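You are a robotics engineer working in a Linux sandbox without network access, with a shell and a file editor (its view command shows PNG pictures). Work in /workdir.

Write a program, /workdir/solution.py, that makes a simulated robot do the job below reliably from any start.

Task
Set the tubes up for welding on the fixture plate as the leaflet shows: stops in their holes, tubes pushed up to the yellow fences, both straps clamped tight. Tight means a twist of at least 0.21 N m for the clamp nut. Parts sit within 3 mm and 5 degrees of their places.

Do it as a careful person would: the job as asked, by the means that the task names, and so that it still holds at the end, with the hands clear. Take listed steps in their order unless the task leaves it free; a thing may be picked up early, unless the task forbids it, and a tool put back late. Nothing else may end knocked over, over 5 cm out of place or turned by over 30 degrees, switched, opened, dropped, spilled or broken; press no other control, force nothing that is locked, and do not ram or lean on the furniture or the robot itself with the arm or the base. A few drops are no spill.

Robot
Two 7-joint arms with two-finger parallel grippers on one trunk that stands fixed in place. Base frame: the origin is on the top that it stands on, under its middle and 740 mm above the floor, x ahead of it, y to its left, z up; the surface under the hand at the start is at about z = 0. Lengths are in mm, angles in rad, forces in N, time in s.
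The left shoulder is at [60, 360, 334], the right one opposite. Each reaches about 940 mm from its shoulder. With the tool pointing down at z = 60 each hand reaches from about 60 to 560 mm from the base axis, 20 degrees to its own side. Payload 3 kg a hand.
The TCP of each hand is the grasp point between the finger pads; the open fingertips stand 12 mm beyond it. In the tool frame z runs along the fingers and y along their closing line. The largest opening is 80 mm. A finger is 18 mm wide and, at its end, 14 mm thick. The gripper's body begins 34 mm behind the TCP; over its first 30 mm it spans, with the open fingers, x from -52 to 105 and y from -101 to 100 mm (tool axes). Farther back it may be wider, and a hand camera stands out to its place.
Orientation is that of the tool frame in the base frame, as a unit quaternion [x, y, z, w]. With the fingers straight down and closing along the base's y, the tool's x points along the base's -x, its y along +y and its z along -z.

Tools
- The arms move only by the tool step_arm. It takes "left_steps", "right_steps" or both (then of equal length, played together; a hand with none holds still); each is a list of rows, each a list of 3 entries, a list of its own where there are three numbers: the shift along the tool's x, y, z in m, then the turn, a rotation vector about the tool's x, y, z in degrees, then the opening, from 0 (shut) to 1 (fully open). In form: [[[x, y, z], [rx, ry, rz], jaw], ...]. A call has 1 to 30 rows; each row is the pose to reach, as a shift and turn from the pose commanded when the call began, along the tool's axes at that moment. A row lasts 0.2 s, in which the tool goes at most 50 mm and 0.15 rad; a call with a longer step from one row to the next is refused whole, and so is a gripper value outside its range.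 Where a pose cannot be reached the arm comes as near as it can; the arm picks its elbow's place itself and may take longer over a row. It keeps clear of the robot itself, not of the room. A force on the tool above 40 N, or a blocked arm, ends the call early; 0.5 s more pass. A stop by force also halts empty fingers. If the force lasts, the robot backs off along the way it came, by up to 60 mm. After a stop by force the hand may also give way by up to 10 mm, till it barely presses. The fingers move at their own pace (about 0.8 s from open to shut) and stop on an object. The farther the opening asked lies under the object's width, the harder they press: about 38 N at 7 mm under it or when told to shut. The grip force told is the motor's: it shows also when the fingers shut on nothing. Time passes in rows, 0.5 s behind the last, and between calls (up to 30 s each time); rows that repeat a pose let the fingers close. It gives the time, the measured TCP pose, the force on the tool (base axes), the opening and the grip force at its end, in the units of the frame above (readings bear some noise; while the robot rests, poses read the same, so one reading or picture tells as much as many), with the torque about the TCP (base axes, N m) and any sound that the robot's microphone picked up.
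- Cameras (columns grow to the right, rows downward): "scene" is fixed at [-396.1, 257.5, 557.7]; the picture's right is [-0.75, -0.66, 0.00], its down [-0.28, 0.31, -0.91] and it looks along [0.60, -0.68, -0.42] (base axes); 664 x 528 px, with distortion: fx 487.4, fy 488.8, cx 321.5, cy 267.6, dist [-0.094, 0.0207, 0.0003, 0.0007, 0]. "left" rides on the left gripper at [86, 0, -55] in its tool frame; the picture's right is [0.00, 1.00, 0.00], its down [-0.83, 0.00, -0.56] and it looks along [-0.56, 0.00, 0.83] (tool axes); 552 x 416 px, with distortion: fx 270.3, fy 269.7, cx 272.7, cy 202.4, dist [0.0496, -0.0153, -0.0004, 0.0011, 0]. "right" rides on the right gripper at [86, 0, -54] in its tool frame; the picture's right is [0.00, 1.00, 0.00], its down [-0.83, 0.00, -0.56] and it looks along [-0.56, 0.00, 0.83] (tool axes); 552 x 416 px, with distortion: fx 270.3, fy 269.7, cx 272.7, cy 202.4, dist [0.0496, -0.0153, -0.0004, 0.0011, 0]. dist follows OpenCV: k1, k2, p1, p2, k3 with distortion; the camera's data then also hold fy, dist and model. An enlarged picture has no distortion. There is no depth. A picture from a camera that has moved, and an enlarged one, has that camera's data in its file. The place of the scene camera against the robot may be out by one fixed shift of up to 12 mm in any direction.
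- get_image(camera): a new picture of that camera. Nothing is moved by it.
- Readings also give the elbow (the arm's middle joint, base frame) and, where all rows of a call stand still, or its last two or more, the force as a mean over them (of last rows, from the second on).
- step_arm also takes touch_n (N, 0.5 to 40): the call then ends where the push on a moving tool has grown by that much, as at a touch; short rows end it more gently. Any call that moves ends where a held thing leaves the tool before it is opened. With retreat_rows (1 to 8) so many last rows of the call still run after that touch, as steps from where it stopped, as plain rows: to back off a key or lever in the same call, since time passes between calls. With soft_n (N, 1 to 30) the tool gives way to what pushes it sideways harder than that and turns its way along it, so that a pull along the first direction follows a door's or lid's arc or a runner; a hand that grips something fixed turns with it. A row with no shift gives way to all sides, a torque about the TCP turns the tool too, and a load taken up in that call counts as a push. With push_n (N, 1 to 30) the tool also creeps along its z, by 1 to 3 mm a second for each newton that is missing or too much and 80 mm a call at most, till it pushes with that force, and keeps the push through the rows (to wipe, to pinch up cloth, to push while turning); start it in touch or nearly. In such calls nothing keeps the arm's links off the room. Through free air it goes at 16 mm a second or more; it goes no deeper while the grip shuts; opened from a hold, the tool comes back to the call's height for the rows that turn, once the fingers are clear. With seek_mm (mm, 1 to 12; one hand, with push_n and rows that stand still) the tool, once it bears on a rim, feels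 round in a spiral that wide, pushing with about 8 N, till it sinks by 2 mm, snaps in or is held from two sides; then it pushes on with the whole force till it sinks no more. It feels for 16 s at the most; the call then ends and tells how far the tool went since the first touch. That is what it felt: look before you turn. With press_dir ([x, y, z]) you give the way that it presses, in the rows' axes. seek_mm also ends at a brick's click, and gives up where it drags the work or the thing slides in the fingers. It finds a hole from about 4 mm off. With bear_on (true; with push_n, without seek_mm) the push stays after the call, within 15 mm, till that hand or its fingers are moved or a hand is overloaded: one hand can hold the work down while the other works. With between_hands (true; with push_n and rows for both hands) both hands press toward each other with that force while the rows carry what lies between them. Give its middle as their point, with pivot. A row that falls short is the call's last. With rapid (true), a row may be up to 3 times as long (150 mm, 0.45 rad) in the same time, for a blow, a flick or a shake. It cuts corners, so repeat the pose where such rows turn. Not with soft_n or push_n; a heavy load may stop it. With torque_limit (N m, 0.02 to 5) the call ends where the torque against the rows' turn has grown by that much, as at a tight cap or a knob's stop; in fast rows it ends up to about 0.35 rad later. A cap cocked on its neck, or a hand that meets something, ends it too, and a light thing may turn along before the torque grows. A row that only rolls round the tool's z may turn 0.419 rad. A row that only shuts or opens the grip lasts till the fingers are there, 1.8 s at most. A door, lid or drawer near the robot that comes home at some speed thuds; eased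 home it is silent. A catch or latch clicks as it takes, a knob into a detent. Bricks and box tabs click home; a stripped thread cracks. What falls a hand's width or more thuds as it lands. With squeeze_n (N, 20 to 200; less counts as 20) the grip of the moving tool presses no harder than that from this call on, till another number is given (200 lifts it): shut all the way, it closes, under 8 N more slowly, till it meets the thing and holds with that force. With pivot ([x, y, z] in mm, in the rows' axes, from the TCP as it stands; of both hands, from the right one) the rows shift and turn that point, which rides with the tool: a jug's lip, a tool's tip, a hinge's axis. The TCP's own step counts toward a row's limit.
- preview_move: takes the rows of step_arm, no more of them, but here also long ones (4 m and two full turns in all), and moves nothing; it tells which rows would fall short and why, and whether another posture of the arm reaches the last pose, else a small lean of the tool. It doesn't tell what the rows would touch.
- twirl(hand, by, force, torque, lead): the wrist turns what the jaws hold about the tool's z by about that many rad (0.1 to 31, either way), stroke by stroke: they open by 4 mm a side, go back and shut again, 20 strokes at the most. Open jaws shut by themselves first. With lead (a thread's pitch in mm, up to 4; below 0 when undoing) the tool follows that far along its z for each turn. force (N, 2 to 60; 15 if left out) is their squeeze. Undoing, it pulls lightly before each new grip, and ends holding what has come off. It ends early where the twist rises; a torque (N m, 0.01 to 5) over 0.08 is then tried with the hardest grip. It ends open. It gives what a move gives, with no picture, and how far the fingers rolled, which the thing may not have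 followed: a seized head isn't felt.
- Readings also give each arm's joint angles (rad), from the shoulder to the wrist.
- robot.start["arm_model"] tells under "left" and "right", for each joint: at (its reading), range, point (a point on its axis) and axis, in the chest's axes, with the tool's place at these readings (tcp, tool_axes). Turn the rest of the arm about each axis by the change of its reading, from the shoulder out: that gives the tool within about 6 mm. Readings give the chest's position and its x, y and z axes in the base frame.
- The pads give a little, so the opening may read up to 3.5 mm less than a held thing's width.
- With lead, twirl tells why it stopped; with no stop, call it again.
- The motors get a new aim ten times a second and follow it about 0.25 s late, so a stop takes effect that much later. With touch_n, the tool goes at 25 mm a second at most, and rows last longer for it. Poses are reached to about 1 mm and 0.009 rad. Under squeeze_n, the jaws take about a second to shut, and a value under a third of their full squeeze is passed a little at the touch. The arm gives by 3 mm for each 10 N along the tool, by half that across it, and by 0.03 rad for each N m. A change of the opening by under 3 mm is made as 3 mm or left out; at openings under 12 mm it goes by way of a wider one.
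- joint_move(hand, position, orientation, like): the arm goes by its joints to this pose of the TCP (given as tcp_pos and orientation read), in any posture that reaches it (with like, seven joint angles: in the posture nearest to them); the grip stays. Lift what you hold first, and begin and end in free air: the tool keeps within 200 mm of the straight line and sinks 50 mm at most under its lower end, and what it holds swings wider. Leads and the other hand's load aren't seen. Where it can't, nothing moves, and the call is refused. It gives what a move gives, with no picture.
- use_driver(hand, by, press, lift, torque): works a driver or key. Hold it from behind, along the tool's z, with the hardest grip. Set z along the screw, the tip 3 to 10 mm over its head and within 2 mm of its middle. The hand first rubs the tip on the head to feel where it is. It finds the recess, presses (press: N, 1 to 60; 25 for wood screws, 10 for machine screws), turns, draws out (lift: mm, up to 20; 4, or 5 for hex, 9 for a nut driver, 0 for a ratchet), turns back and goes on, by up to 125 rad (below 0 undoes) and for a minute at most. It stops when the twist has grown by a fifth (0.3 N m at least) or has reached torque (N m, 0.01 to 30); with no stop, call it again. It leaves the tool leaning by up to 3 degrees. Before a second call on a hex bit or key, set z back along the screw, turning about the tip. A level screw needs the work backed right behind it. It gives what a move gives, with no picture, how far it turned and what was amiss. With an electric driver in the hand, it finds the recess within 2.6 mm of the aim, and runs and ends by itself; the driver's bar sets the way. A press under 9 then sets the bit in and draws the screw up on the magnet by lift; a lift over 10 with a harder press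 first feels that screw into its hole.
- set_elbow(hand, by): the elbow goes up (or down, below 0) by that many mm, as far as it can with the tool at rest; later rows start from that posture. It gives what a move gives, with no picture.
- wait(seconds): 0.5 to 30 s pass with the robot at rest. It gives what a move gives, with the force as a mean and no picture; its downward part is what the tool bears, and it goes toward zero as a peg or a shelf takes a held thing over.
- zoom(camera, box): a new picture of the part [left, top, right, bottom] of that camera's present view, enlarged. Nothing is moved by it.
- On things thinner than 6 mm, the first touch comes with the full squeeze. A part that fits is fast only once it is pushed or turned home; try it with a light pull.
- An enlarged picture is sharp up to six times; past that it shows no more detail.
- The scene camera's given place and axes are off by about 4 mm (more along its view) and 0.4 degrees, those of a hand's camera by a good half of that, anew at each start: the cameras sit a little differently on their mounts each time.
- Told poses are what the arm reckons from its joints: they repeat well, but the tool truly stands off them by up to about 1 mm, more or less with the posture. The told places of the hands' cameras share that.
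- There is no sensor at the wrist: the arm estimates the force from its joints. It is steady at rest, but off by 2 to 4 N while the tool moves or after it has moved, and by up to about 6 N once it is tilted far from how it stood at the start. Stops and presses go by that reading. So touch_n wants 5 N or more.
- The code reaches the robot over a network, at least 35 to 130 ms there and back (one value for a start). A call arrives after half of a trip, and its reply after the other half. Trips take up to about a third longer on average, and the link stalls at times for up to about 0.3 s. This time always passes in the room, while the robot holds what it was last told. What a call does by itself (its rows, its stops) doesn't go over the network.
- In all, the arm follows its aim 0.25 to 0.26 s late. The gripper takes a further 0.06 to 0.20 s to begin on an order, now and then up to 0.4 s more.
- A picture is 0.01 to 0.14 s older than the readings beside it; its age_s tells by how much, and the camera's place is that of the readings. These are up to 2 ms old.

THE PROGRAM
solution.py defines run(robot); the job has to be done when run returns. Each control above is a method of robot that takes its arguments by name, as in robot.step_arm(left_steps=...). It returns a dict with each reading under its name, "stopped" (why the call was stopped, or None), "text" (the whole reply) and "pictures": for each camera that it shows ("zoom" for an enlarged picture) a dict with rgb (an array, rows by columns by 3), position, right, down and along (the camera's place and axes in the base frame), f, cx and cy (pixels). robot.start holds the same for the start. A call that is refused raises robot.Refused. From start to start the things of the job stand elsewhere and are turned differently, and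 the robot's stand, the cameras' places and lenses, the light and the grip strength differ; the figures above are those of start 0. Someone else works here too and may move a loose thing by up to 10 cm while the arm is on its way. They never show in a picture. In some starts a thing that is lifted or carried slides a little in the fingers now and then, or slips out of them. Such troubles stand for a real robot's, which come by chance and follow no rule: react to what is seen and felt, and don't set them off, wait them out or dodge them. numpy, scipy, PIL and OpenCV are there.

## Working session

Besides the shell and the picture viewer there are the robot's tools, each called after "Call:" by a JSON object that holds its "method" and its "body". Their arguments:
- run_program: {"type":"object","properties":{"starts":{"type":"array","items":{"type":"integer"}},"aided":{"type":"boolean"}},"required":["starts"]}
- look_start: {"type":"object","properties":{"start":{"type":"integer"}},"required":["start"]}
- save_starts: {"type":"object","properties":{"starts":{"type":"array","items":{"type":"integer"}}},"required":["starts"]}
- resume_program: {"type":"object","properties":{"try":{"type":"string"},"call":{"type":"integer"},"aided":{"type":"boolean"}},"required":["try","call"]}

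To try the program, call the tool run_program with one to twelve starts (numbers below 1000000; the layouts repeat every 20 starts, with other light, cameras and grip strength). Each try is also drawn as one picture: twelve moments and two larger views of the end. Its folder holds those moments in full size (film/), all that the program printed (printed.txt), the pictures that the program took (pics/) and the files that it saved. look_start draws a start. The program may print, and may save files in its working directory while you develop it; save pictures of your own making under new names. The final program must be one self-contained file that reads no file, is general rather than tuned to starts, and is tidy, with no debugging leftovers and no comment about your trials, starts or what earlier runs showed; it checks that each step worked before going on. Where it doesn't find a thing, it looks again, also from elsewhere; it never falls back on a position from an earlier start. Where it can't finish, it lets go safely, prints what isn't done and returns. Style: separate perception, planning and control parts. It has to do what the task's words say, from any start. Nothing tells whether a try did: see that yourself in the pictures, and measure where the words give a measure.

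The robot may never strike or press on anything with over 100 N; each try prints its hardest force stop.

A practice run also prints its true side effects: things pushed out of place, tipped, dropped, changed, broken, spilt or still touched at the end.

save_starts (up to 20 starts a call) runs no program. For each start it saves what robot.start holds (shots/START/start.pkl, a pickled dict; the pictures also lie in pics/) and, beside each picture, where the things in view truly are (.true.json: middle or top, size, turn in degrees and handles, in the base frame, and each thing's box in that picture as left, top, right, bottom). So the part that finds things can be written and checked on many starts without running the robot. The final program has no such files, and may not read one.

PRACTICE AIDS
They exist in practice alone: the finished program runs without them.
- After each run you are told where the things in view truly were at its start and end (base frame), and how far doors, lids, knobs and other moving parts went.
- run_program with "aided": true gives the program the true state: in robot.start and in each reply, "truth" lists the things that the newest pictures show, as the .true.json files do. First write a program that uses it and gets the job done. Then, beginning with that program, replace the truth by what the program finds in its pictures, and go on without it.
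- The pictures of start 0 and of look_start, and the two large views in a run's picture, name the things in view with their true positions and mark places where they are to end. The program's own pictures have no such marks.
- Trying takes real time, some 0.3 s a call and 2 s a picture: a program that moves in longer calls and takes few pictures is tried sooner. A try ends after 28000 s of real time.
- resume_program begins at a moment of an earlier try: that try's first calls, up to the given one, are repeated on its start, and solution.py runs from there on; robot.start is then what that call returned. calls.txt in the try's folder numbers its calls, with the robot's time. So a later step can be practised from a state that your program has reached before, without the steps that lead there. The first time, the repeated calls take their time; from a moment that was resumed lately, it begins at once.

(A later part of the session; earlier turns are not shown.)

View /workdir/v/t.png

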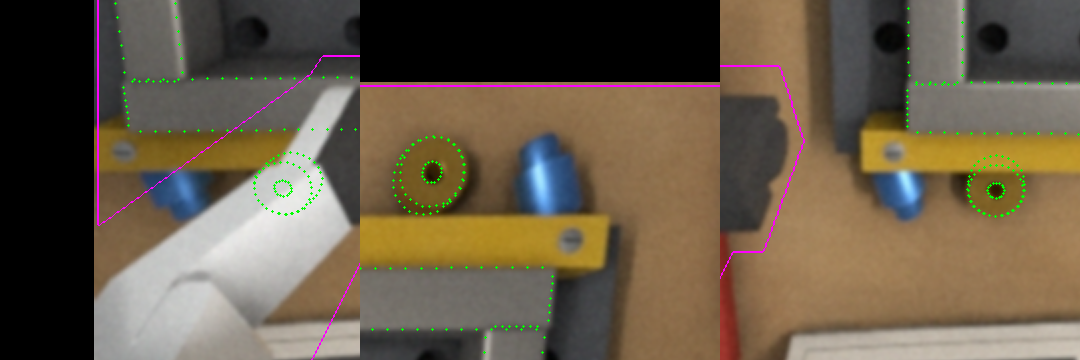

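```bash
cd /workdir && wc -l src/*.py && cat build.sh && ls tools exp
```

```text
    16 src/00_head.py
   136 src/10_geometry.py
   201 src/20_things.py
   325 src/30_views.py
   446 src/35_survey.py
   145 src/40_arm_model.py
   205 src/45_paths.py
   403 src/50_handling.py
    86 src/60_control.py
   117 src/62_hand.py
   174 src/70_lookout.py
   388 src/80_job.py
  2642 total
#!/bin/bash
# usage: build.sh [extra files appended]
cd /workdir; cat src/*.py "$@" > solution.py; cat src/*.py > core.py; python3 -m py_compile solution.py
exp:
collect.py
common.py
debug.py
probe.py
probe_jm.py
probe_shape.py
survey.py
touch.py
truth.py

tools:
cal.py
ck.py
crop.py
dv.py
ed.py
feas.py
layouts.py
lg.sh
maps.py
mock.py
pb.py
rec.py
resume.py
rs.py
tp.py
```

```bash
cd /workdir && cat src/00_head.py src/10_geometry.py src/20_things.py
```

```text
"""Sets an end panel up for tack welding on the fixture plate, as the leaflet shows.

Parts: geometry, perception, planning, control and the job itself.
Lengths are in mm, angles in rad and forces in N unless a name says otherwise.
"""
import itertools
import re
from dataclasses import dataclass, field, replace
from functools import lru_cache

import cv2
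import numpy as np
from scipy.optimize import least_squares
from scipy.sparse.csgraph import dijkstra
from scipy.spatial.transform import Rotation


# ======================================================================================
# Geometry
# ======================================================================================

UP = np.array([0.0, 0.0, 1.0])


class Trouble(Exception):
    """A step did not work out; the caller may try it another way."""


class Misfit(Trouble):
    """A plan does not fit, though all things are where they are known to be."""


def first(results):
    """The first result that is something, or None."""
    return next(filter(None, results), None)


def unit(v):
    v = np.asarray(v, float)
    return v / np.linalg.norm(v, axis=-1, keepdims=True)


def turn_about(axis, angle):
    """Rotation matrices about coordinate axis 0, 1 or 2; angle may be an array."""
    angle = np.asarray(angle, float)
    i, j = (axis + 1) % 3, (axis + 2) % 3
    m = np.zeros(angle.shape + (3, 3))
    m[..., axis, axis] = 1.0
    m[..., i, i] = m[..., j, j] = np.cos(angle)
    m[..., j, i] = np.sin(angle)
    m[..., i, j] = -m[..., j, i]
    return m


def rot_y(angle):
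    return turn_about(1, angle)


def rot_z(angle):
    return turn_about(2, angle)


def wrap(angle, period=2 * np.pi):
    return (angle + period / 2) % period - period / 2


class Pose:
    """A rigid placement: rotation matrix R and position p."""

    def __init__(self, p=(0.0, 0.0, 0.0), R=None):
        self.p = np.array(p, float)
        self.R = np.eye(3) if R is None else np.array(R, float)

    def __matmul__(self, other):
        return Pose(self.p + self.R @ other.p, self.R @ other.R)

    def __call__(self, points):
        return np.asarray(points, float) @ self.R.T + self.p

    def inverse(self):
        return Pose(-self.R.T @ self.p, self.R.T)

    def shifted(self, shift):
        return Pose(self.p + shift, self.R)

    def nudged(self, twist):
        """Moved by a shift and a rotation vector, both along its own axes."""
        return self @ Pose(twist[:3], Rotation.from_rotvec(twist[3:]).as_matrix())

    def twist_to(self, other):
        step = self.inverse() @ other
        return np.r_[step.p, Rotation.from_matrix(step.R).as_rotvec()]

    @property
    def yaw(self):
        return float(np.arctan2(self.R[1, 0], self.R[0, 0]))


def tool_axes(yaw, pitch=0.0):
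    """Fingers down. The hand camera faces along yaw; a positive pitch lifts its side."""
    return rot_z(yaw) @ np.diag([-1.0, 1.0, -1.0]) @ rot_y(pitch)


def corner_distance(a, b):
    """From the signed distances to two faces that meet at a right angle."""
    return np.sqrt(np.maximum(a, 0) ** 2 + np.maximum(b, 0) ** 2) + np.minimum(np.maximum(a, b), 0)


@dataclass(eq=False)
class Solid:
    """A box whose upright edges are rounded; fully rounded, it is a cylinder."""
    pose: Pose
    half: tuple
    rounding: float = 0.0

    def distance(self, points):
        d = np.abs((points - self.pose.p) @ self.pose.R) - self.half
        flat = corner_distance(d[..., 0] + self.rounding, d[..., 1] + self.rounding)
        return corner_distance(flat - self.rounding, d[..., 2])

    def bounds(self):
        reach = np.abs(self.pose.R) @ self.half
        return self.pose.p - reach, self.pose.p + reach


def block(x, y, z, frame=None):
    """The solid between the given limits along the axes of a frame."""
    limits = np.array([x, y, z], float)
    return Solid((frame or Pose()) @ Pose(limits.mean(1)), tuple(np.ptp(limits, axis=1) / 2))


def post(x, y, radius, z, frame=None):
    centre = Pose((x, y, (z[0] + z[1]) / 2))
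    return Solid((frame or Pose()) @ centre, (radius, radius, (z[1] - z[0]) / 2), radius)


def box_surface(x, y, z, spacing):
    """Points on the faces of a box."""
    lines = [np.linspace(a, b, int(np.ceil(abs(b - a) / spacing)) + 1) for a, b in (x, y, z)]
    points = np.stack(np.meshgrid(*lines, indexing="ij"), -1).reshape(-1, 3)
    on_face = (points == points.min(0)) | (points == points.max(0))
    return points[on_face.any(1)]


def beads(start, end, radius, count):
    """A row of balls as rows of x, y, z, radius."""
    return np.c_[np.linspace(start, end, count), np.full(count, radius)]


def as_balls(points, radius=0.0):
    return np.c_[points, np.full(len(points), radius)]



# ======================================================================================
# The things of the job, and the set-up that the leaflet shows
# ======================================================================================

@dataclass(frozen=True)
class Kind:
    """A sort of part. Its frame is in the middle of its body, x along a bar, z up."""
    name: str
    size: tuple
    colour: str
    count: int
    is_round: bool = False
    bore: float = 0.0

    @property
    def width(self):
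        return self.size[1]

    @property
    def half(self):
        return np.array(self.size) / 2

    @property
    def turns(self):
        """Turns about its z that leave it looking the same."""
        return [Pose(R=r) for r in rot_z(np.arange(0, 6.28, np.pi / (12 if self.is_round else 1)))]


STOP = Kind("stop", (24, 24, 23), "blue", 6, is_round=True)
LONG_TUBE = Kind("long tube", (275, 25, 25), "steel", 2)
SHORT_TUBE = Kind("short tube", (124, 25, 25), "steel", 3)
STRAP = Kind("strap", (170, 22, 12), "red", 2, bore=9.5)
NUT = Kind("nut", (30, 30, 12), "brass", 2, is_round=True, bore=8.6)
KINDS = (STOP, LONG_TUBE, SHORT_TUBE, STRAP, NUT)
PIN_RADIUS, PIN_LENGTH = 7.7, 11.5
STOP_PROFILES = ([(11.7, -11.5), (11.7, 8.5), (10, 11.5)], [(7.3, -23), (7.3, -11.5)])
NUT_PROFILE = [(14.8, -2), (14.8, 5.3), (14.2, 6)]       # of its knurled disc, above a hub

# The plate's frame is on its top, in the hole next to the corner of the fences.
PLATE_HEIGHT = 20.0
HOLE_PITCH = 50.0
FENCE = 38.0
STUDS = [(-50.0, 0.0), (-50.0, -150.0)]
STUD_HEIGHT = 48.0
HOLES = np.array([(x, y, 0.0) for x in -HOLE_PITCH * np.arange(4)
                  for y in -HOLE_PITCH * np.arange(6) if (x, y) not in STUDS])
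ACROSS = rot_z(np.pi / 2)
STOP_SEATS = [Pose((x, y, 11.5)) for x, y in
              ((-150, 0), (-150, -200), (-50, -50), (-50, -100), (-50, -200), (-50, -250))]
FAR_TUBE_SEAT = Pose((25.5, -99.5, 12.5), ACROSS)
NEAR_TUBE_SEAT = Pose((-123.5, -99.5, 12.5), ACROSS)
SHORT_TUBE_SEATS = [Pose((-49, y, 12.5)) for y in (25.5, -75, -225)]
STRAP_SEATS = [Pose((x, y, 31)) for x, y in STUDS]
NUT_SEATS = [Pose((x, y, 43)) for x, y in STUDS]
SEATS = {STOP: STOP_SEATS, LONG_TUBE: [FAR_TUBE_SEAT, NEAR_TUBE_SEAT],
         SHORT_TUBE: SHORT_TUBE_SEATS, STRAP: STRAP_SEATS, NUT: NUT_SEATS}

LEAFLET_WIDTH, LEAFLET_LENGTH, LEAFLET_DEPTH, LEAFLET_LEAN = 420.0, 306.0, 193.0, np.radians(30)
BLOCK_HALF, BLOCK_HEIGHT = (48.0, 75.0), 18.0


@dataclass(eq=False)
class Part:
    kind: Kind
    pose: Pose
    seat: Pose = None        # its place on the fixture, once it is there
    done: set = field(default_factory=set)       # the steps that it has been through there

    def __str__(self):
        return f"the {self.kind.name} at ({self.pose.p[0]:.0f}, {self.pose.p[1]:.0f})"

    @property
    def is_upright(self):
        return self.pose.R[2, 2] > 0.9

    @property
    def ends(self):
        return self.pose(np.outer((1, -1), self.kind.half * (1, 0, 0)))

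    @property
    def bottom(self):
        return min(solid.bounds()[0][2] for solid in self.solids)

    def turned(self, axes):
        """The same part with other axes, resting on the same level."""
        other = Part(self.kind, Pose(self.pose.p, axes))
        return Part(self.kind, other.pose.shifted((self.bottom - other.bottom) * UP))

    @property
    def solids(self):
        half = self.kind.half
        body = Solid(self.pose, tuple(half), half[0] if self.kind.is_round else 0.0)
        if self.kind is not STOP:
            return [body]
        return [body, post(0, 0, PIN_RADIUS, (-half[2] - PIN_LENGTH, -half[2]), self.pose)]

    @property
    def balls(self):
        """Its shape as balls, for checks against solids."""
        x, y, z = self.kind.half
        if self.kind.is_round:
            local = beads((0, 0, 0), (0, 0, -z if self.kind is STOP else 0), x + 1, 2)
        else:
            local = as_balls(box_surface((-x, x), (-y, y), (-z, z), 13))
        return np.c_[self.pose(local[:, :3]), local[:, 3]]


def span(kind, grip):
    """A part's size between the jaws; a stop may be held end on."""
    return kind.size[2] + PIN_LENGTH if abs(grip.R[2, 1]) > 0.7 else kind.width


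def resting_height(kind):
    """Of a part's middle above what it stands on."""
    return kind.half[2] + (PIN_LENGTH if kind is STOP else 0)


def lying_axes(heading):
    """A stop on its side, its top end toward the heading."""
    return rot_z(heading) @ rot_y(np.pi / 2)


def fixture_solids(plate):
    outer = FENCE + 20
    return ([block((-178, 60), (-278, 60), (-PLATE_HEIGHT, 0), plate),
             block((FENCE, outer), (-260, outer), (0, 20), plate),
             block((-159, outer), (FENCE, outer), (0, 20), plate)]
            + [post(x, y, 4, (0, STUD_HEIGHT), plate) for x, y in STUDS]
            + [post(x, y, 6, (20, 21.5), plate) for x, y in
               ((48, 48), (48, -100), (48, -250), (-50, 48), (-150, 48))])


def leaflet_solids(foot, width=LEAFLET_WIDTH):
    """The leaning sheet and its stand; foot is the middle of its lower edge, x into it."""
    across = (-width / 2, width / 2)
    return [block((0, 130), across, (0, LEAFLET_LENGTH), foot @ Pose(R=rot_y(LEAFLET_LEAN))),
            block((0, LEAFLET_DEPTH), across, (0, 4), foot)]


def block_solid(middle):
    return block((-BLOCK_HALF[0], BLOCK_HALF[0]), (-BLOCK_HALF[1], BLOCK_HALF[1]),
                 (0, BLOCK_HEIGHT), middle)


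ROBOT_BASES = [s for y in (-360, 360) for s in (
    post(60, y, 76, (0, 330)), block((-100, 65), (y - 98, y + 98), (0, 140)))] + [
    post(0, 0, 30, (0, 1500)), post(0, 0, 56, (0, 75)), block((-130, 80), (-40, 40), (70, 110))]
TABLE = block((-2000, 2000), (-2000, 2000), (-100, 0))


@dataclass
class Scene:
    """What is known of the bench."""
    plate: Pose = None
    furniture: list = field(default_factory=list)
    clutter: list = field(default_factory=list)
    parts: list = field(default_factory=list)
    bench: tuple = None      # least and greatest x and y of the bench top
    bare: np.ndarray = None  # points of it round which nothing lies

    @property
    def floor(self):
        """The level of the bench top, as the hand camera has it."""
        return self.plate.p[2] - PLATE_HEIGHT

    def solids(self, without=None):
        return ([TABLE] + self.furniture + self.clutter
                + [s for part in self.parts if part is not without for s in part.solids])

    def loose(self, kind=None):
        return [part for part in self.parts if kind in (None, part.kind) and part.seat is None]

    @property
    def is_complete(self):
        return all(sum(part.kind is kind for part in self.parts) == kind.count for kind in KINDS)

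    def without(self, parts):
        return replace(self, parts=[part for part in self.parts if part not in parts])

    def seated(self, seat):
        return first(part for part in self.parts if part.seat is seat)

    def reopen(self, part):
        """The steps for a part, and the pushes for the long tubes, are to be taken again."""
        for other in filter(None, (part, *map(self.seated, SEATS[LONG_TUBE]))):
            other.done.clear()

    def unseat(self, part):
        self.reopen(part)
        part.seat = None

    def is_on_plate(self, part):
        return fixture_solids(self.plate)[0].distance(part.pose.p * (1, 1, 0) + 10 * UP) < 0

    def off_seat(self, part, seat):
        """How far a part lies from a seat along and across it, and by how much it is turned."""
        place = self.plate @ seat
        along, across, _ = np.abs(place.inverse()(part.pose.p))
        return along, across, 0.0 if part.kind.is_round else abs(wrap(part.pose.yaw - place.yaw, np.pi))
```

```bash
cd /workdir && cat src/50_handling.py
```

```text
# ======================================================================================
# Planning: grips, and the hand's ways to them
# ======================================================================================

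PAD_MIDDLE = 3.0         # beyond the TCP
LEAST_ROOM = 1.2
EASY_ROOM = 6.0
DRAG_OPENING = 40.0
DRAG_LAG = 5.0           # by which a dragged part may stay behind
STEEPEST = np.cos(np.radians(67))
RIGHTING = ((-36, -5), (-33, -7), (-40, -5), (56, 5), (53, 7), (61, 5))    # slant, offset of the pads
PLAYS = (16.0, 10.0, 6.0)                        # by which the jaws may be wider than a part
EXITS = ((55, 0), (32, 30), (40, 0), (9, 48))    # first up, then back along the fingers


@dataclass
class Grip:
    tool: Pose               # in the part's frame
    cost: float


@dataclass
class Station:
    """A working pose of the tool, and the straight way to it from a hovering pose."""
    way: list
    opening: float
    postures: np.ndarray     # at the hovering pose
    costs: np.ndarray        # of each posture
    label: object = None

    @property
    def cost(self):
        return self.costs.min()

    @property
    def tool(self):
        return self.way[-1]

    def moved(self, motion):
        return [motion @ pose for pose in self.way]


@dataclass
class Transfer:
    part: Part
    grip: Grip
    pick: Station
    place: Station

    @property
    def cost(self):
        return self.grip.cost + self.pick.cost + self.place.cost


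@dataclass
class Stroke:
    """A part is pushed or dragged; the way is hover, start, end and the way back up."""
    part: Part
    station: Station
    target: Pose
    is_drag: bool = False


def pad_pose(point, yaw, pitch):
    """The tool pose that has the middle of the pads at the point."""
    return Pose(point, tool_axes(yaw, pitch)) @ Pose((0, 0, -PAD_MIDDLE))


def lowest_tip(pitch):
    """How far the fingertips reach below the middle of the pads."""
    return 9 * (np.cos(pitch) + abs(np.sin(pitch)))


@lru_cache(None)
def grips_of(kind):
    """The ways to hold a part, the best first."""
    grips, top = [], kind.half[2]
    if kind is STOP:
        for degrees, (rise, cost) in itertools.product((0, 15, -15, 28, -25, -32, 40, 48),
                                                       ((3, 0), (7, 0.8), (10, 2))):
            grips.append(Grip(pad_pose((0, 0, rise), 0, np.radians(degrees)), cost + abs(degrees) / 25))
        for (degrees, aside), rise in itertools.product(RIGHTING, (7, 10)):
            grips.append(Grip(pad_pose((aside, 0, rise), 0, np.radians(degrees)), rise / 3))
        for degrees in (90, 70, 110, -70, 135):
            grips.append(Grip(pad_pose((np.sign(degrees) * 3, 0, 0), 0, np.radians(degrees)),
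                              2 + abs(abs(degrees) - 90) / 25))
        end_on = Pose((0, 0, -PIN_LENGTH / 2), turn_about(0, np.pi / 2))
        grips += [Grip(end_on @ pad_pose((0, 0, 3), yaw, 0), 4.0) for yaw in (0, np.pi)]
    elif kind is NUT:
        grips = [Grip(pad_pose((0, 0, 9 + gap - top), 0, 0), gap / 2 - 1) for gap in (2, 4)]
    else:
        depths = ((10, 0),) if kind is STRAP else ((17, 0), (12, 0.8), (8, 2))
        offsets = (0, 12, 24, 36) if kind is not LONG_TUBE else (0, 12, 24, 40)
        for (depth, cost), offset, degrees in itertools.product(
                depths, sorted({*offsets, *(-s for s in offsets)}), (0, 15, -15, 30)):
            pitch = np.radians(degrees)
            point = (offset, 0, top - depth + lowest_tip(pitch))
            end_unseen = kind is SHORT_TUBE and offset + kind.half[0] > CAMERA_PLACE[0] - 6
            grips.append(Grip(pad_pose(point, 0, pitch),
                              cost + (offset / 20) ** 2 + abs(degrees) / 12 + end_unseen))
    part = Part(kind, Pose()).solids
    palm = as_balls(PALM_POINTS)
    return sorted((g for g in grips if clearance(carried(palm, g.tool.p[None], g.tool.R[None]),
                                                 part)[0] > 5), key=lambda g: g.cost)


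def between(poses, spacing):
    """Poses along the straight lines through the given ones."""
    out = [poses[0]]
    for a, b in zip(poses, poses[1:]):
        twist = a.twist_to(b)
        count = int(np.linalg.norm(twist[:3]) / spacing) + 1
        out += [a.nudged(twist * (k + 1) / count) for k in range(count)]
    return out


def load_clearance(tools, load, solids):
    return clearance(carried(load, np.array([t.p for t in tools]),
                             np.array([t.R for t in tools])), solids)


def ways_to(tool, opening, solids, load, rise=0.0):
    """Free ways from a hovering pose to the tool pose; what is held comes down the last bit."""
    for up, back in EXITS:
        above = tool.shifted(max(up, rise) * UP)
        way = [above @ Pose((0, 0, -back)), above, tool] if back else [above, tool]
        path = between(way, 7)
        room = hand_clearance(path, opening, solids)
        if room[0] < 10 or room.min() < LEAST_ROOM:
            continue
        if hand_clearance(path, opening, ROBOT_SOLIDS).min() < 0:
            continue
        if len(load):
            room = load_clearance(between(way[:-1], 7), load, solids + ROBOT_SOLIDS[1:])
            if room[0] < 4 or room.min() < 2:
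                continue
        yield way


def posture_costs(joints, room):
    return 0.6 * awkwardness(joints) + 2.0 * (1 - np.minimum(room, 30) / 30) ** 2


class Planner:
    """Finds grips and ways for the jobs of the hand among the things of a scene."""

    def __init__(self, scene, failed=()):
        self.scene = scene
        self.failed = list(failed)   # tool poses that did not work out

    def doubt(self, tool):
        return sum(4.0 for other in self.failed if np.linalg.norm(other.p - tool.p) < 12
                   and np.trace(other.R.T @ tool.R) > 2.9)

    def station(self, options, width, solids, load=NO_LOAD, rise=0.0, worst=np.inf):
        """The best of the options (tool pose, cost, label) for jaws round a part that wide."""
        options = [o for o in options if -o[0].R[2, 2] > STEEPEST and abs(o[0].R[2, 1]) < 0.2]
        if options:
            outside = hand_clearance([o[0] for o in options], width + PLAYS[-1], ROBOT_SOLIDS)
            options = [o for o, room in zip(options, outside) if room >= 0]
        ranked = []
        for narrowness, play in enumerate(PLAYS):
            if not options:
                break
            tools = [o[0] for o in options]
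            room = hand_clearance(tools, width + play, solids)
            beside = hand_clearance([t.shifted(4.5 * UP) for t in tools], width + play, solids)
            for (tool, cost, label), a, b in zip(options, room, beside):
                if a >= LEAST_ROOM:
                    cost += 0.4 * narrowness + 0.6 * max(EASY_ROOM - b, 0) + self.doubt(tool)
                    ranked.append((cost, tool, width + play, label))
            options = [o for o, b in zip(options, beside) if b < EASY_ROOM]
        best, tried = None, set()
        for cost, tool, opening, label in sorted(ranked, key=lambda r: r[0]):
            if cost >= (min(best.cost - 0.3, worst) if best else worst):
                break
            if id(tool) in tried or not len(postures_along([tool], solids)[0]):
                tried.add(id(tool))
                continue
            for detour, way in enumerate(ways_to(tool, opening, solids, load, rise)):
                tried.add(id(tool))
                joints, room = postures_along(between(way, 30), solids + ROBOT_SOLIDS)
                if len(joints):
                    costs = cost + 0.2 * detour + posture_costs(joints, room)
                    if best is None or costs.min() < best.cost:
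                        best = Station(way, opening, joints, costs, label)
                    break
        return best if best and best.cost < worst else None

    def picking(self, part, grip, worst=np.inf):
        load = Part(part.kind, grip.inverse()).balls
        options = [(part.pose @ turn @ grip, 0.0, None) for turn in part.kind.turns]
        return self.station(options, span(part.kind, grip), self.scene.solids(part), load, 0.0, worst)

    def placing(self, part, grip, targets, worst=np.inf):
        """Targets are pairs of a pose for the part and its cost; the label is the pose taken."""
        load = Part(part.kind, grip.inverse()).balls
        options = [(target @ turn @ grip, cost, target @ turn)
                   for target, cost in targets for turn in part.kind.turns]
        return self.station(options, span(part.kind, grip), self.scene.solids(part), load, 30.0, worst)

    def transfer(self, parts, targets):
        """The best way to bring one of the parts to one of the targets in a single grip."""
        best = None
        for grip in grips_of(parts[0].kind) if parts else ():
            worst = best.cost - 0.3 - grip.cost if best else np.inf
            if worst <= 0:
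                break
            picks = [(part, self.picking(part, grip.tool, worst)) for part in parts]
            picks = [(part, pick) for part, pick in picks if pick]
            if picks:
                part, pick = min(picks, key=lambda pair: pair[1].cost)
                place = self.placing(part, grip.tool, targets, worst - pick.cost)
                if place:
                    best = Transfer(part, grip, pick, place)
        return best

    def turning(self, nut):
        """The station at a nut from which the hand can roll the farthest."""
        solids, best = self.scene.solids(nut), None
        for turn in NUT.turns[::2]:
            station = self.station([(nut.pose @ turn @ grips_of(NUT)[0].tool, 0.0, None)], NUT.width, solids)
            if station:
                joints = inverse_kinematics(station.tool)
                joints = joints[joint_distance(joints, station.postures[station.costs.argmin()]).argmin()]
                back, on = roll_range(joints, station.opening, self.scene.furniture)
                station.costs = station.costs + 6 / np.clip(on - back, 0.1, 3.3)
                best = station if best is None or station.cost < best.cost else best
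        return best

    def viewing(self, point, distance, yaws, pitches, solids):
        """The best station from which the camera looks at a point; early options are preferred."""
        best = None
        for (i, yaw), (j, pitch) in itertools.product(enumerate(yaws), enumerate(pitches)):
            cost = 0.7 * i + 0.5 * j
            if best and cost >= best.cost:
                continue
            axes = tool_axes(np.radians(yaw), np.radians(pitch))
            look = axes @ CAMERA_ALONG
            tool = Pose(point - distance * look - axes @ CAMERA_PLACE, axes)
            if hand_clearance([tool], FULL_OPENING, solids + ROBOT_SOLIDS)[0] < 25:
                continue
            joints, room = postures_along([tool], solids + ROBOT_SOLIDS)
            costs = cost + posture_costs(joints, room)
            if len(joints) and (best is None or costs.min() < best.cost):
                best = Station([tool], FULL_OPENING, joints, costs)
        return best

    def stroking(self, part, target, options, opening):
        """The best of the options (tool pose at the start, cost) to move a part in a line."""
        motion = target.p - part.pose.p
        others = self.scene.solids(part)
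        best = None
        for start, cost in sorted(options, key=lambda option: option[1]):
            if best and cost > best.cost - 0.3:
                break
            end = start.shifted(motion)
            if (hand_clearance([start, end], opening, others).min() < 2
                    or hand_clearance([start, end], opening, ROBOT_SOLIDS).min() < 0
                    or hand_clearance([start.shifted(2 * UP)], opening, part.solids)[0] < 1.5):
                continue
            for up, back in EXITS[:2]:
                lifted = [pose.shifted(up * UP) @ Pose((0, 0, -back)) for pose in (start, end)]
                way = [lifted[0], start.shifted(up * UP), start, end, end.shifted(up * UP), lifted[1]]
                path = between(way, 7)
                room = hand_clearance(path, opening, others).min()
                if room < 2 or hand_clearance(path, opening, ROBOT_SOLIDS).min() < 0:
                    continue
                joints, free = postures_along(between(way, 30), others + ROBOT_SOLIDS)
                costs = (cost + 0.6 * max(EASY_ROOM - room, 0) + self.doubt(start)
                         + posture_costs(joints, free))
                if len(joints) and (best is None or costs.min() < best.cost):
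                    best = Station(way, opening, joints, costs)
                break
        return best and Stroke(part, best, target)

    def shoving(self, part, axis, travel):
        """Shut fingers push a bar along its axis 0 or 1, near the middle of its face."""
        half, sign = part.kind.half, np.sign(travel)
        spots = half[0] * np.array([0, .18, -.18, .36, -.36, .55, -.55]) if axis else (0, 3, -3)
        way, across = sign * part.pose.R[:, axis], part.pose.R[:, 1 - axis]
        heading, options = np.arctan2(way[1], way[0]), []
        tips = finger_points(0.0)
        for quarter, degrees, height in itertools.product(range(4), (0, 15, -15, 30, -30, 45, 55),
                                                          (7, 14)):
            axes = tool_axes(heading + quarter * np.pi / 2, np.radians(degrees))
            points = tips @ axes.T
            lowest = points[:, 2].min()
            front = (points[points[:, 2] < lowest + 2 * half[2] - height] @ way).max()
            for (rank, spot), gap in itertools.product(enumerate(spots), (9, 4)):
                p = (part.pose.p + spot * across - (half[axis] + front + gap) * way
                     + (height - half[2] - lowest) * UP)
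                cost = 0.3 * rank + abs(degrees) / 20 + (height > 7) * 0.4 + (gap < 9) * 1.0
                options.append((Pose(p, axes), cost, gap))
        strokes = [self.stroking(part, part.pose.shifted((abs(travel) + gap) * way),
                                 [o[:2] for o in options if o[2] == gap], 0.0) for gap in (9, 4)]
        best = min(filter(None, strokes), key=lambda stroke: stroke.station.cost, default=None)
        return best and replace(best, target=part.pose.shifted(abs(travel) * way))

    def is_easy_to_pick(self, part):
        solids, width = self.scene.solids(part), part.kind.width
        for grip in grips_of(part.kind)[:8]:
            tools = [part.pose @ turn @ grip.tool for turn in part.kind.turns]
            beside = hand_clearance([t.shifted(4.5 * UP) for t in tools], width + PLAYS[1], solids)
            if beside.max() >= EASY_ROOM and self.picking(part, grip.tool, 4.0):
                return True
        return False

    def dragging(self, part):
        """The fingertips press on a bar's top and draw it to where it can be gripped."""
        others = self.scene.solids(part)[1:] + ROBOT_BASES
        least = np.minimum(clearances(part.balls[None], others)[0] - 0.5, 8.0)
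        options = [(part.pose @ turn @ pad_pose((offset, 0, part.kind.half[2] + lowest_tip(pitch)),
                                                np.pi / 2, pitch), abs(pitch) * 3 + abs(offset) / 15)
                   for turn in part.kind.turns for offset in (0, 15)
                   for pitch in np.radians((0, 15, -15, 30, -30, 42))]
        for length, angle in itertools.product((15, 25, 37, 50, 65, 80, 100, 120, 150),
                                               np.radians((90, 60, 120, 30, 150, 0, 180))):
            for side in (1, -1):
                way = part.pose.R @ rot_z(side * angle)[:, 0]
                swept = part.balls + np.linspace(0, length, 8)[1:, None, None] * np.r_[way, 0]
                short, moved = (Part(part.kind, part.pose.shifted(way * far))
                                for far in (length - DRAG_LAG, length))
                if ((clearances(swept, others) >= least).all()
                        and all(map(Planner(self.scene.without([part])).is_easy_to_pick, (short, moved)))):
                    stroke = self.stroking(part, moved.pose, options, DRAG_OPENING)
                    if stroke:
                        return replace(stroke, is_drag=True)
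        return None

    def toppling(self, strap):
        """A rising push that lays a strap flat which stands on its edge."""
        length, width, thickness = STRAP.size
        axes = rot_z(strap.pose.yaw)
        standing = Part(replace(STRAP, size=(length, thickness, width)), Pose(strap.pose.p, axes))
        planner, options = Planner(self.scene.without([strap]), self.failed), []
        for side in (1, -1):
            fallen = strap.turned(axes).pose.shifted(side * (width + thickness) / 2 * axes[:, 1])
            room = clearance(Part(STRAP, fallen).balls[None], planner.scene.solids()[1:])[0]
            stroke = planner.shoving(standing, 1, side * 15)
            if stroke:
                stroke.station.way[3] = stroke.station.way[3].shifted(18 * UP)
                options.append((stroke.station.cost - min(room, 20) / 5, Stroke(strap, stroke.station, fallen)))
        return min(options, key=lambda option: option[0])[1] if options else None

    def free_places(self, part, count=6):
        """Poses on the bare bench at which a part can be set down, with their costs."""
        kind, solids = part.kind, self.scene.solids(part)[1:] + ROBOT_SOLIDS
        turns = [rot_z(0), ACROSS] if not kind.is_round else [np.eye(3)]
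        lift = (self.scene.floor + resting_height(kind)) * UP
        poses = [Pose(p + lift, turn) for p in self.scene.bare for turn in turns]
        balls = np.array([Part(kind, pose).balls for pose in poses])
        room = np.minimum(clearance(balls, solids), balls[..., 0].min(1))
        headroom = clearance(np.array([[(*pose.p[:2], 160, 90)] for pose in poses]), solids)
        middle = self.scene.plate((-50, -110, 0))
        costs = (np.array([np.linalg.norm(pose.p - middle) for pose in poses]) / 200
                 + (FAR - room) / 15 + (FAR - headroom) / 40)
        chosen = []
        for k in np.argsort(costs):
            if len(chosen) < count and room[k] > 25 and headroom[k] > 20 and all(
                    np.linalg.norm(poses[k].p - poses[j].p) > 45 for j in chosen):
                chosen.append(k)
        return [(poses[k], costs[k] - costs[chosen[0]]) for k in chosen]

    def lying_places(self, part):
        """Free places for a stop on its side, turned so that it can be stood up from there."""
        planner = Planner(self.scene.without([part]))
        lowered = (STOP.half[0] - resting_height(STOP)) * UP
        grips = [pad_pose((aside, 0, 7), 0, np.radians(degrees)) for degrees, aside in RIGHTING[::3]]
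        places = [(Pose(pose.p + lowered, lying_axes(heading)), cost)
                  for pose, cost in self.free_places(part, 4) for heading in np.arange(8) * np.pi / 4]
        return [(pose, cost) for pose, cost in places
                if any(planner.picking(Part(STOP, pose), grip, 5.0) for grip in grips)]

    def resting_places(self, part):
        """Lists of free places for a part; a stop is rather stood up than laid down."""
        yield self.free_places(part)
        if part.kind is STOP:
            yield self.lying_places(part)

    def freeing(self, part, depth=2):
        """The next thing to do for a part to get out into the open: a transfer or a stroke."""
        if part.kind is STRAP and not part.is_upright:
            return self.toppling(part)
        transfer = first(self.transfer([part], places) for places in self.resting_places(part))
        if transfer or not depth:
            return transfer
        near = sorted((other for other in self.scene.loose() if other is not part),
                      key=lambda other: clearance(part.balls[None], other.solids)[0])[:3]
        for count in range(3):
            for removed in itertools.combinations(near, count):
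                trial = Planner(self.scene.without(removed))
                if removed and trial.is_easy_to_pick(part):
                    errand = True
                else:
                    errand = None if part.kind.is_round else trial.dragging(part)
                if errand and removed:
                    errand = first(self.freeing(other, depth - 1) for other in removed)
                if errand:
                    return errand
        return None
```

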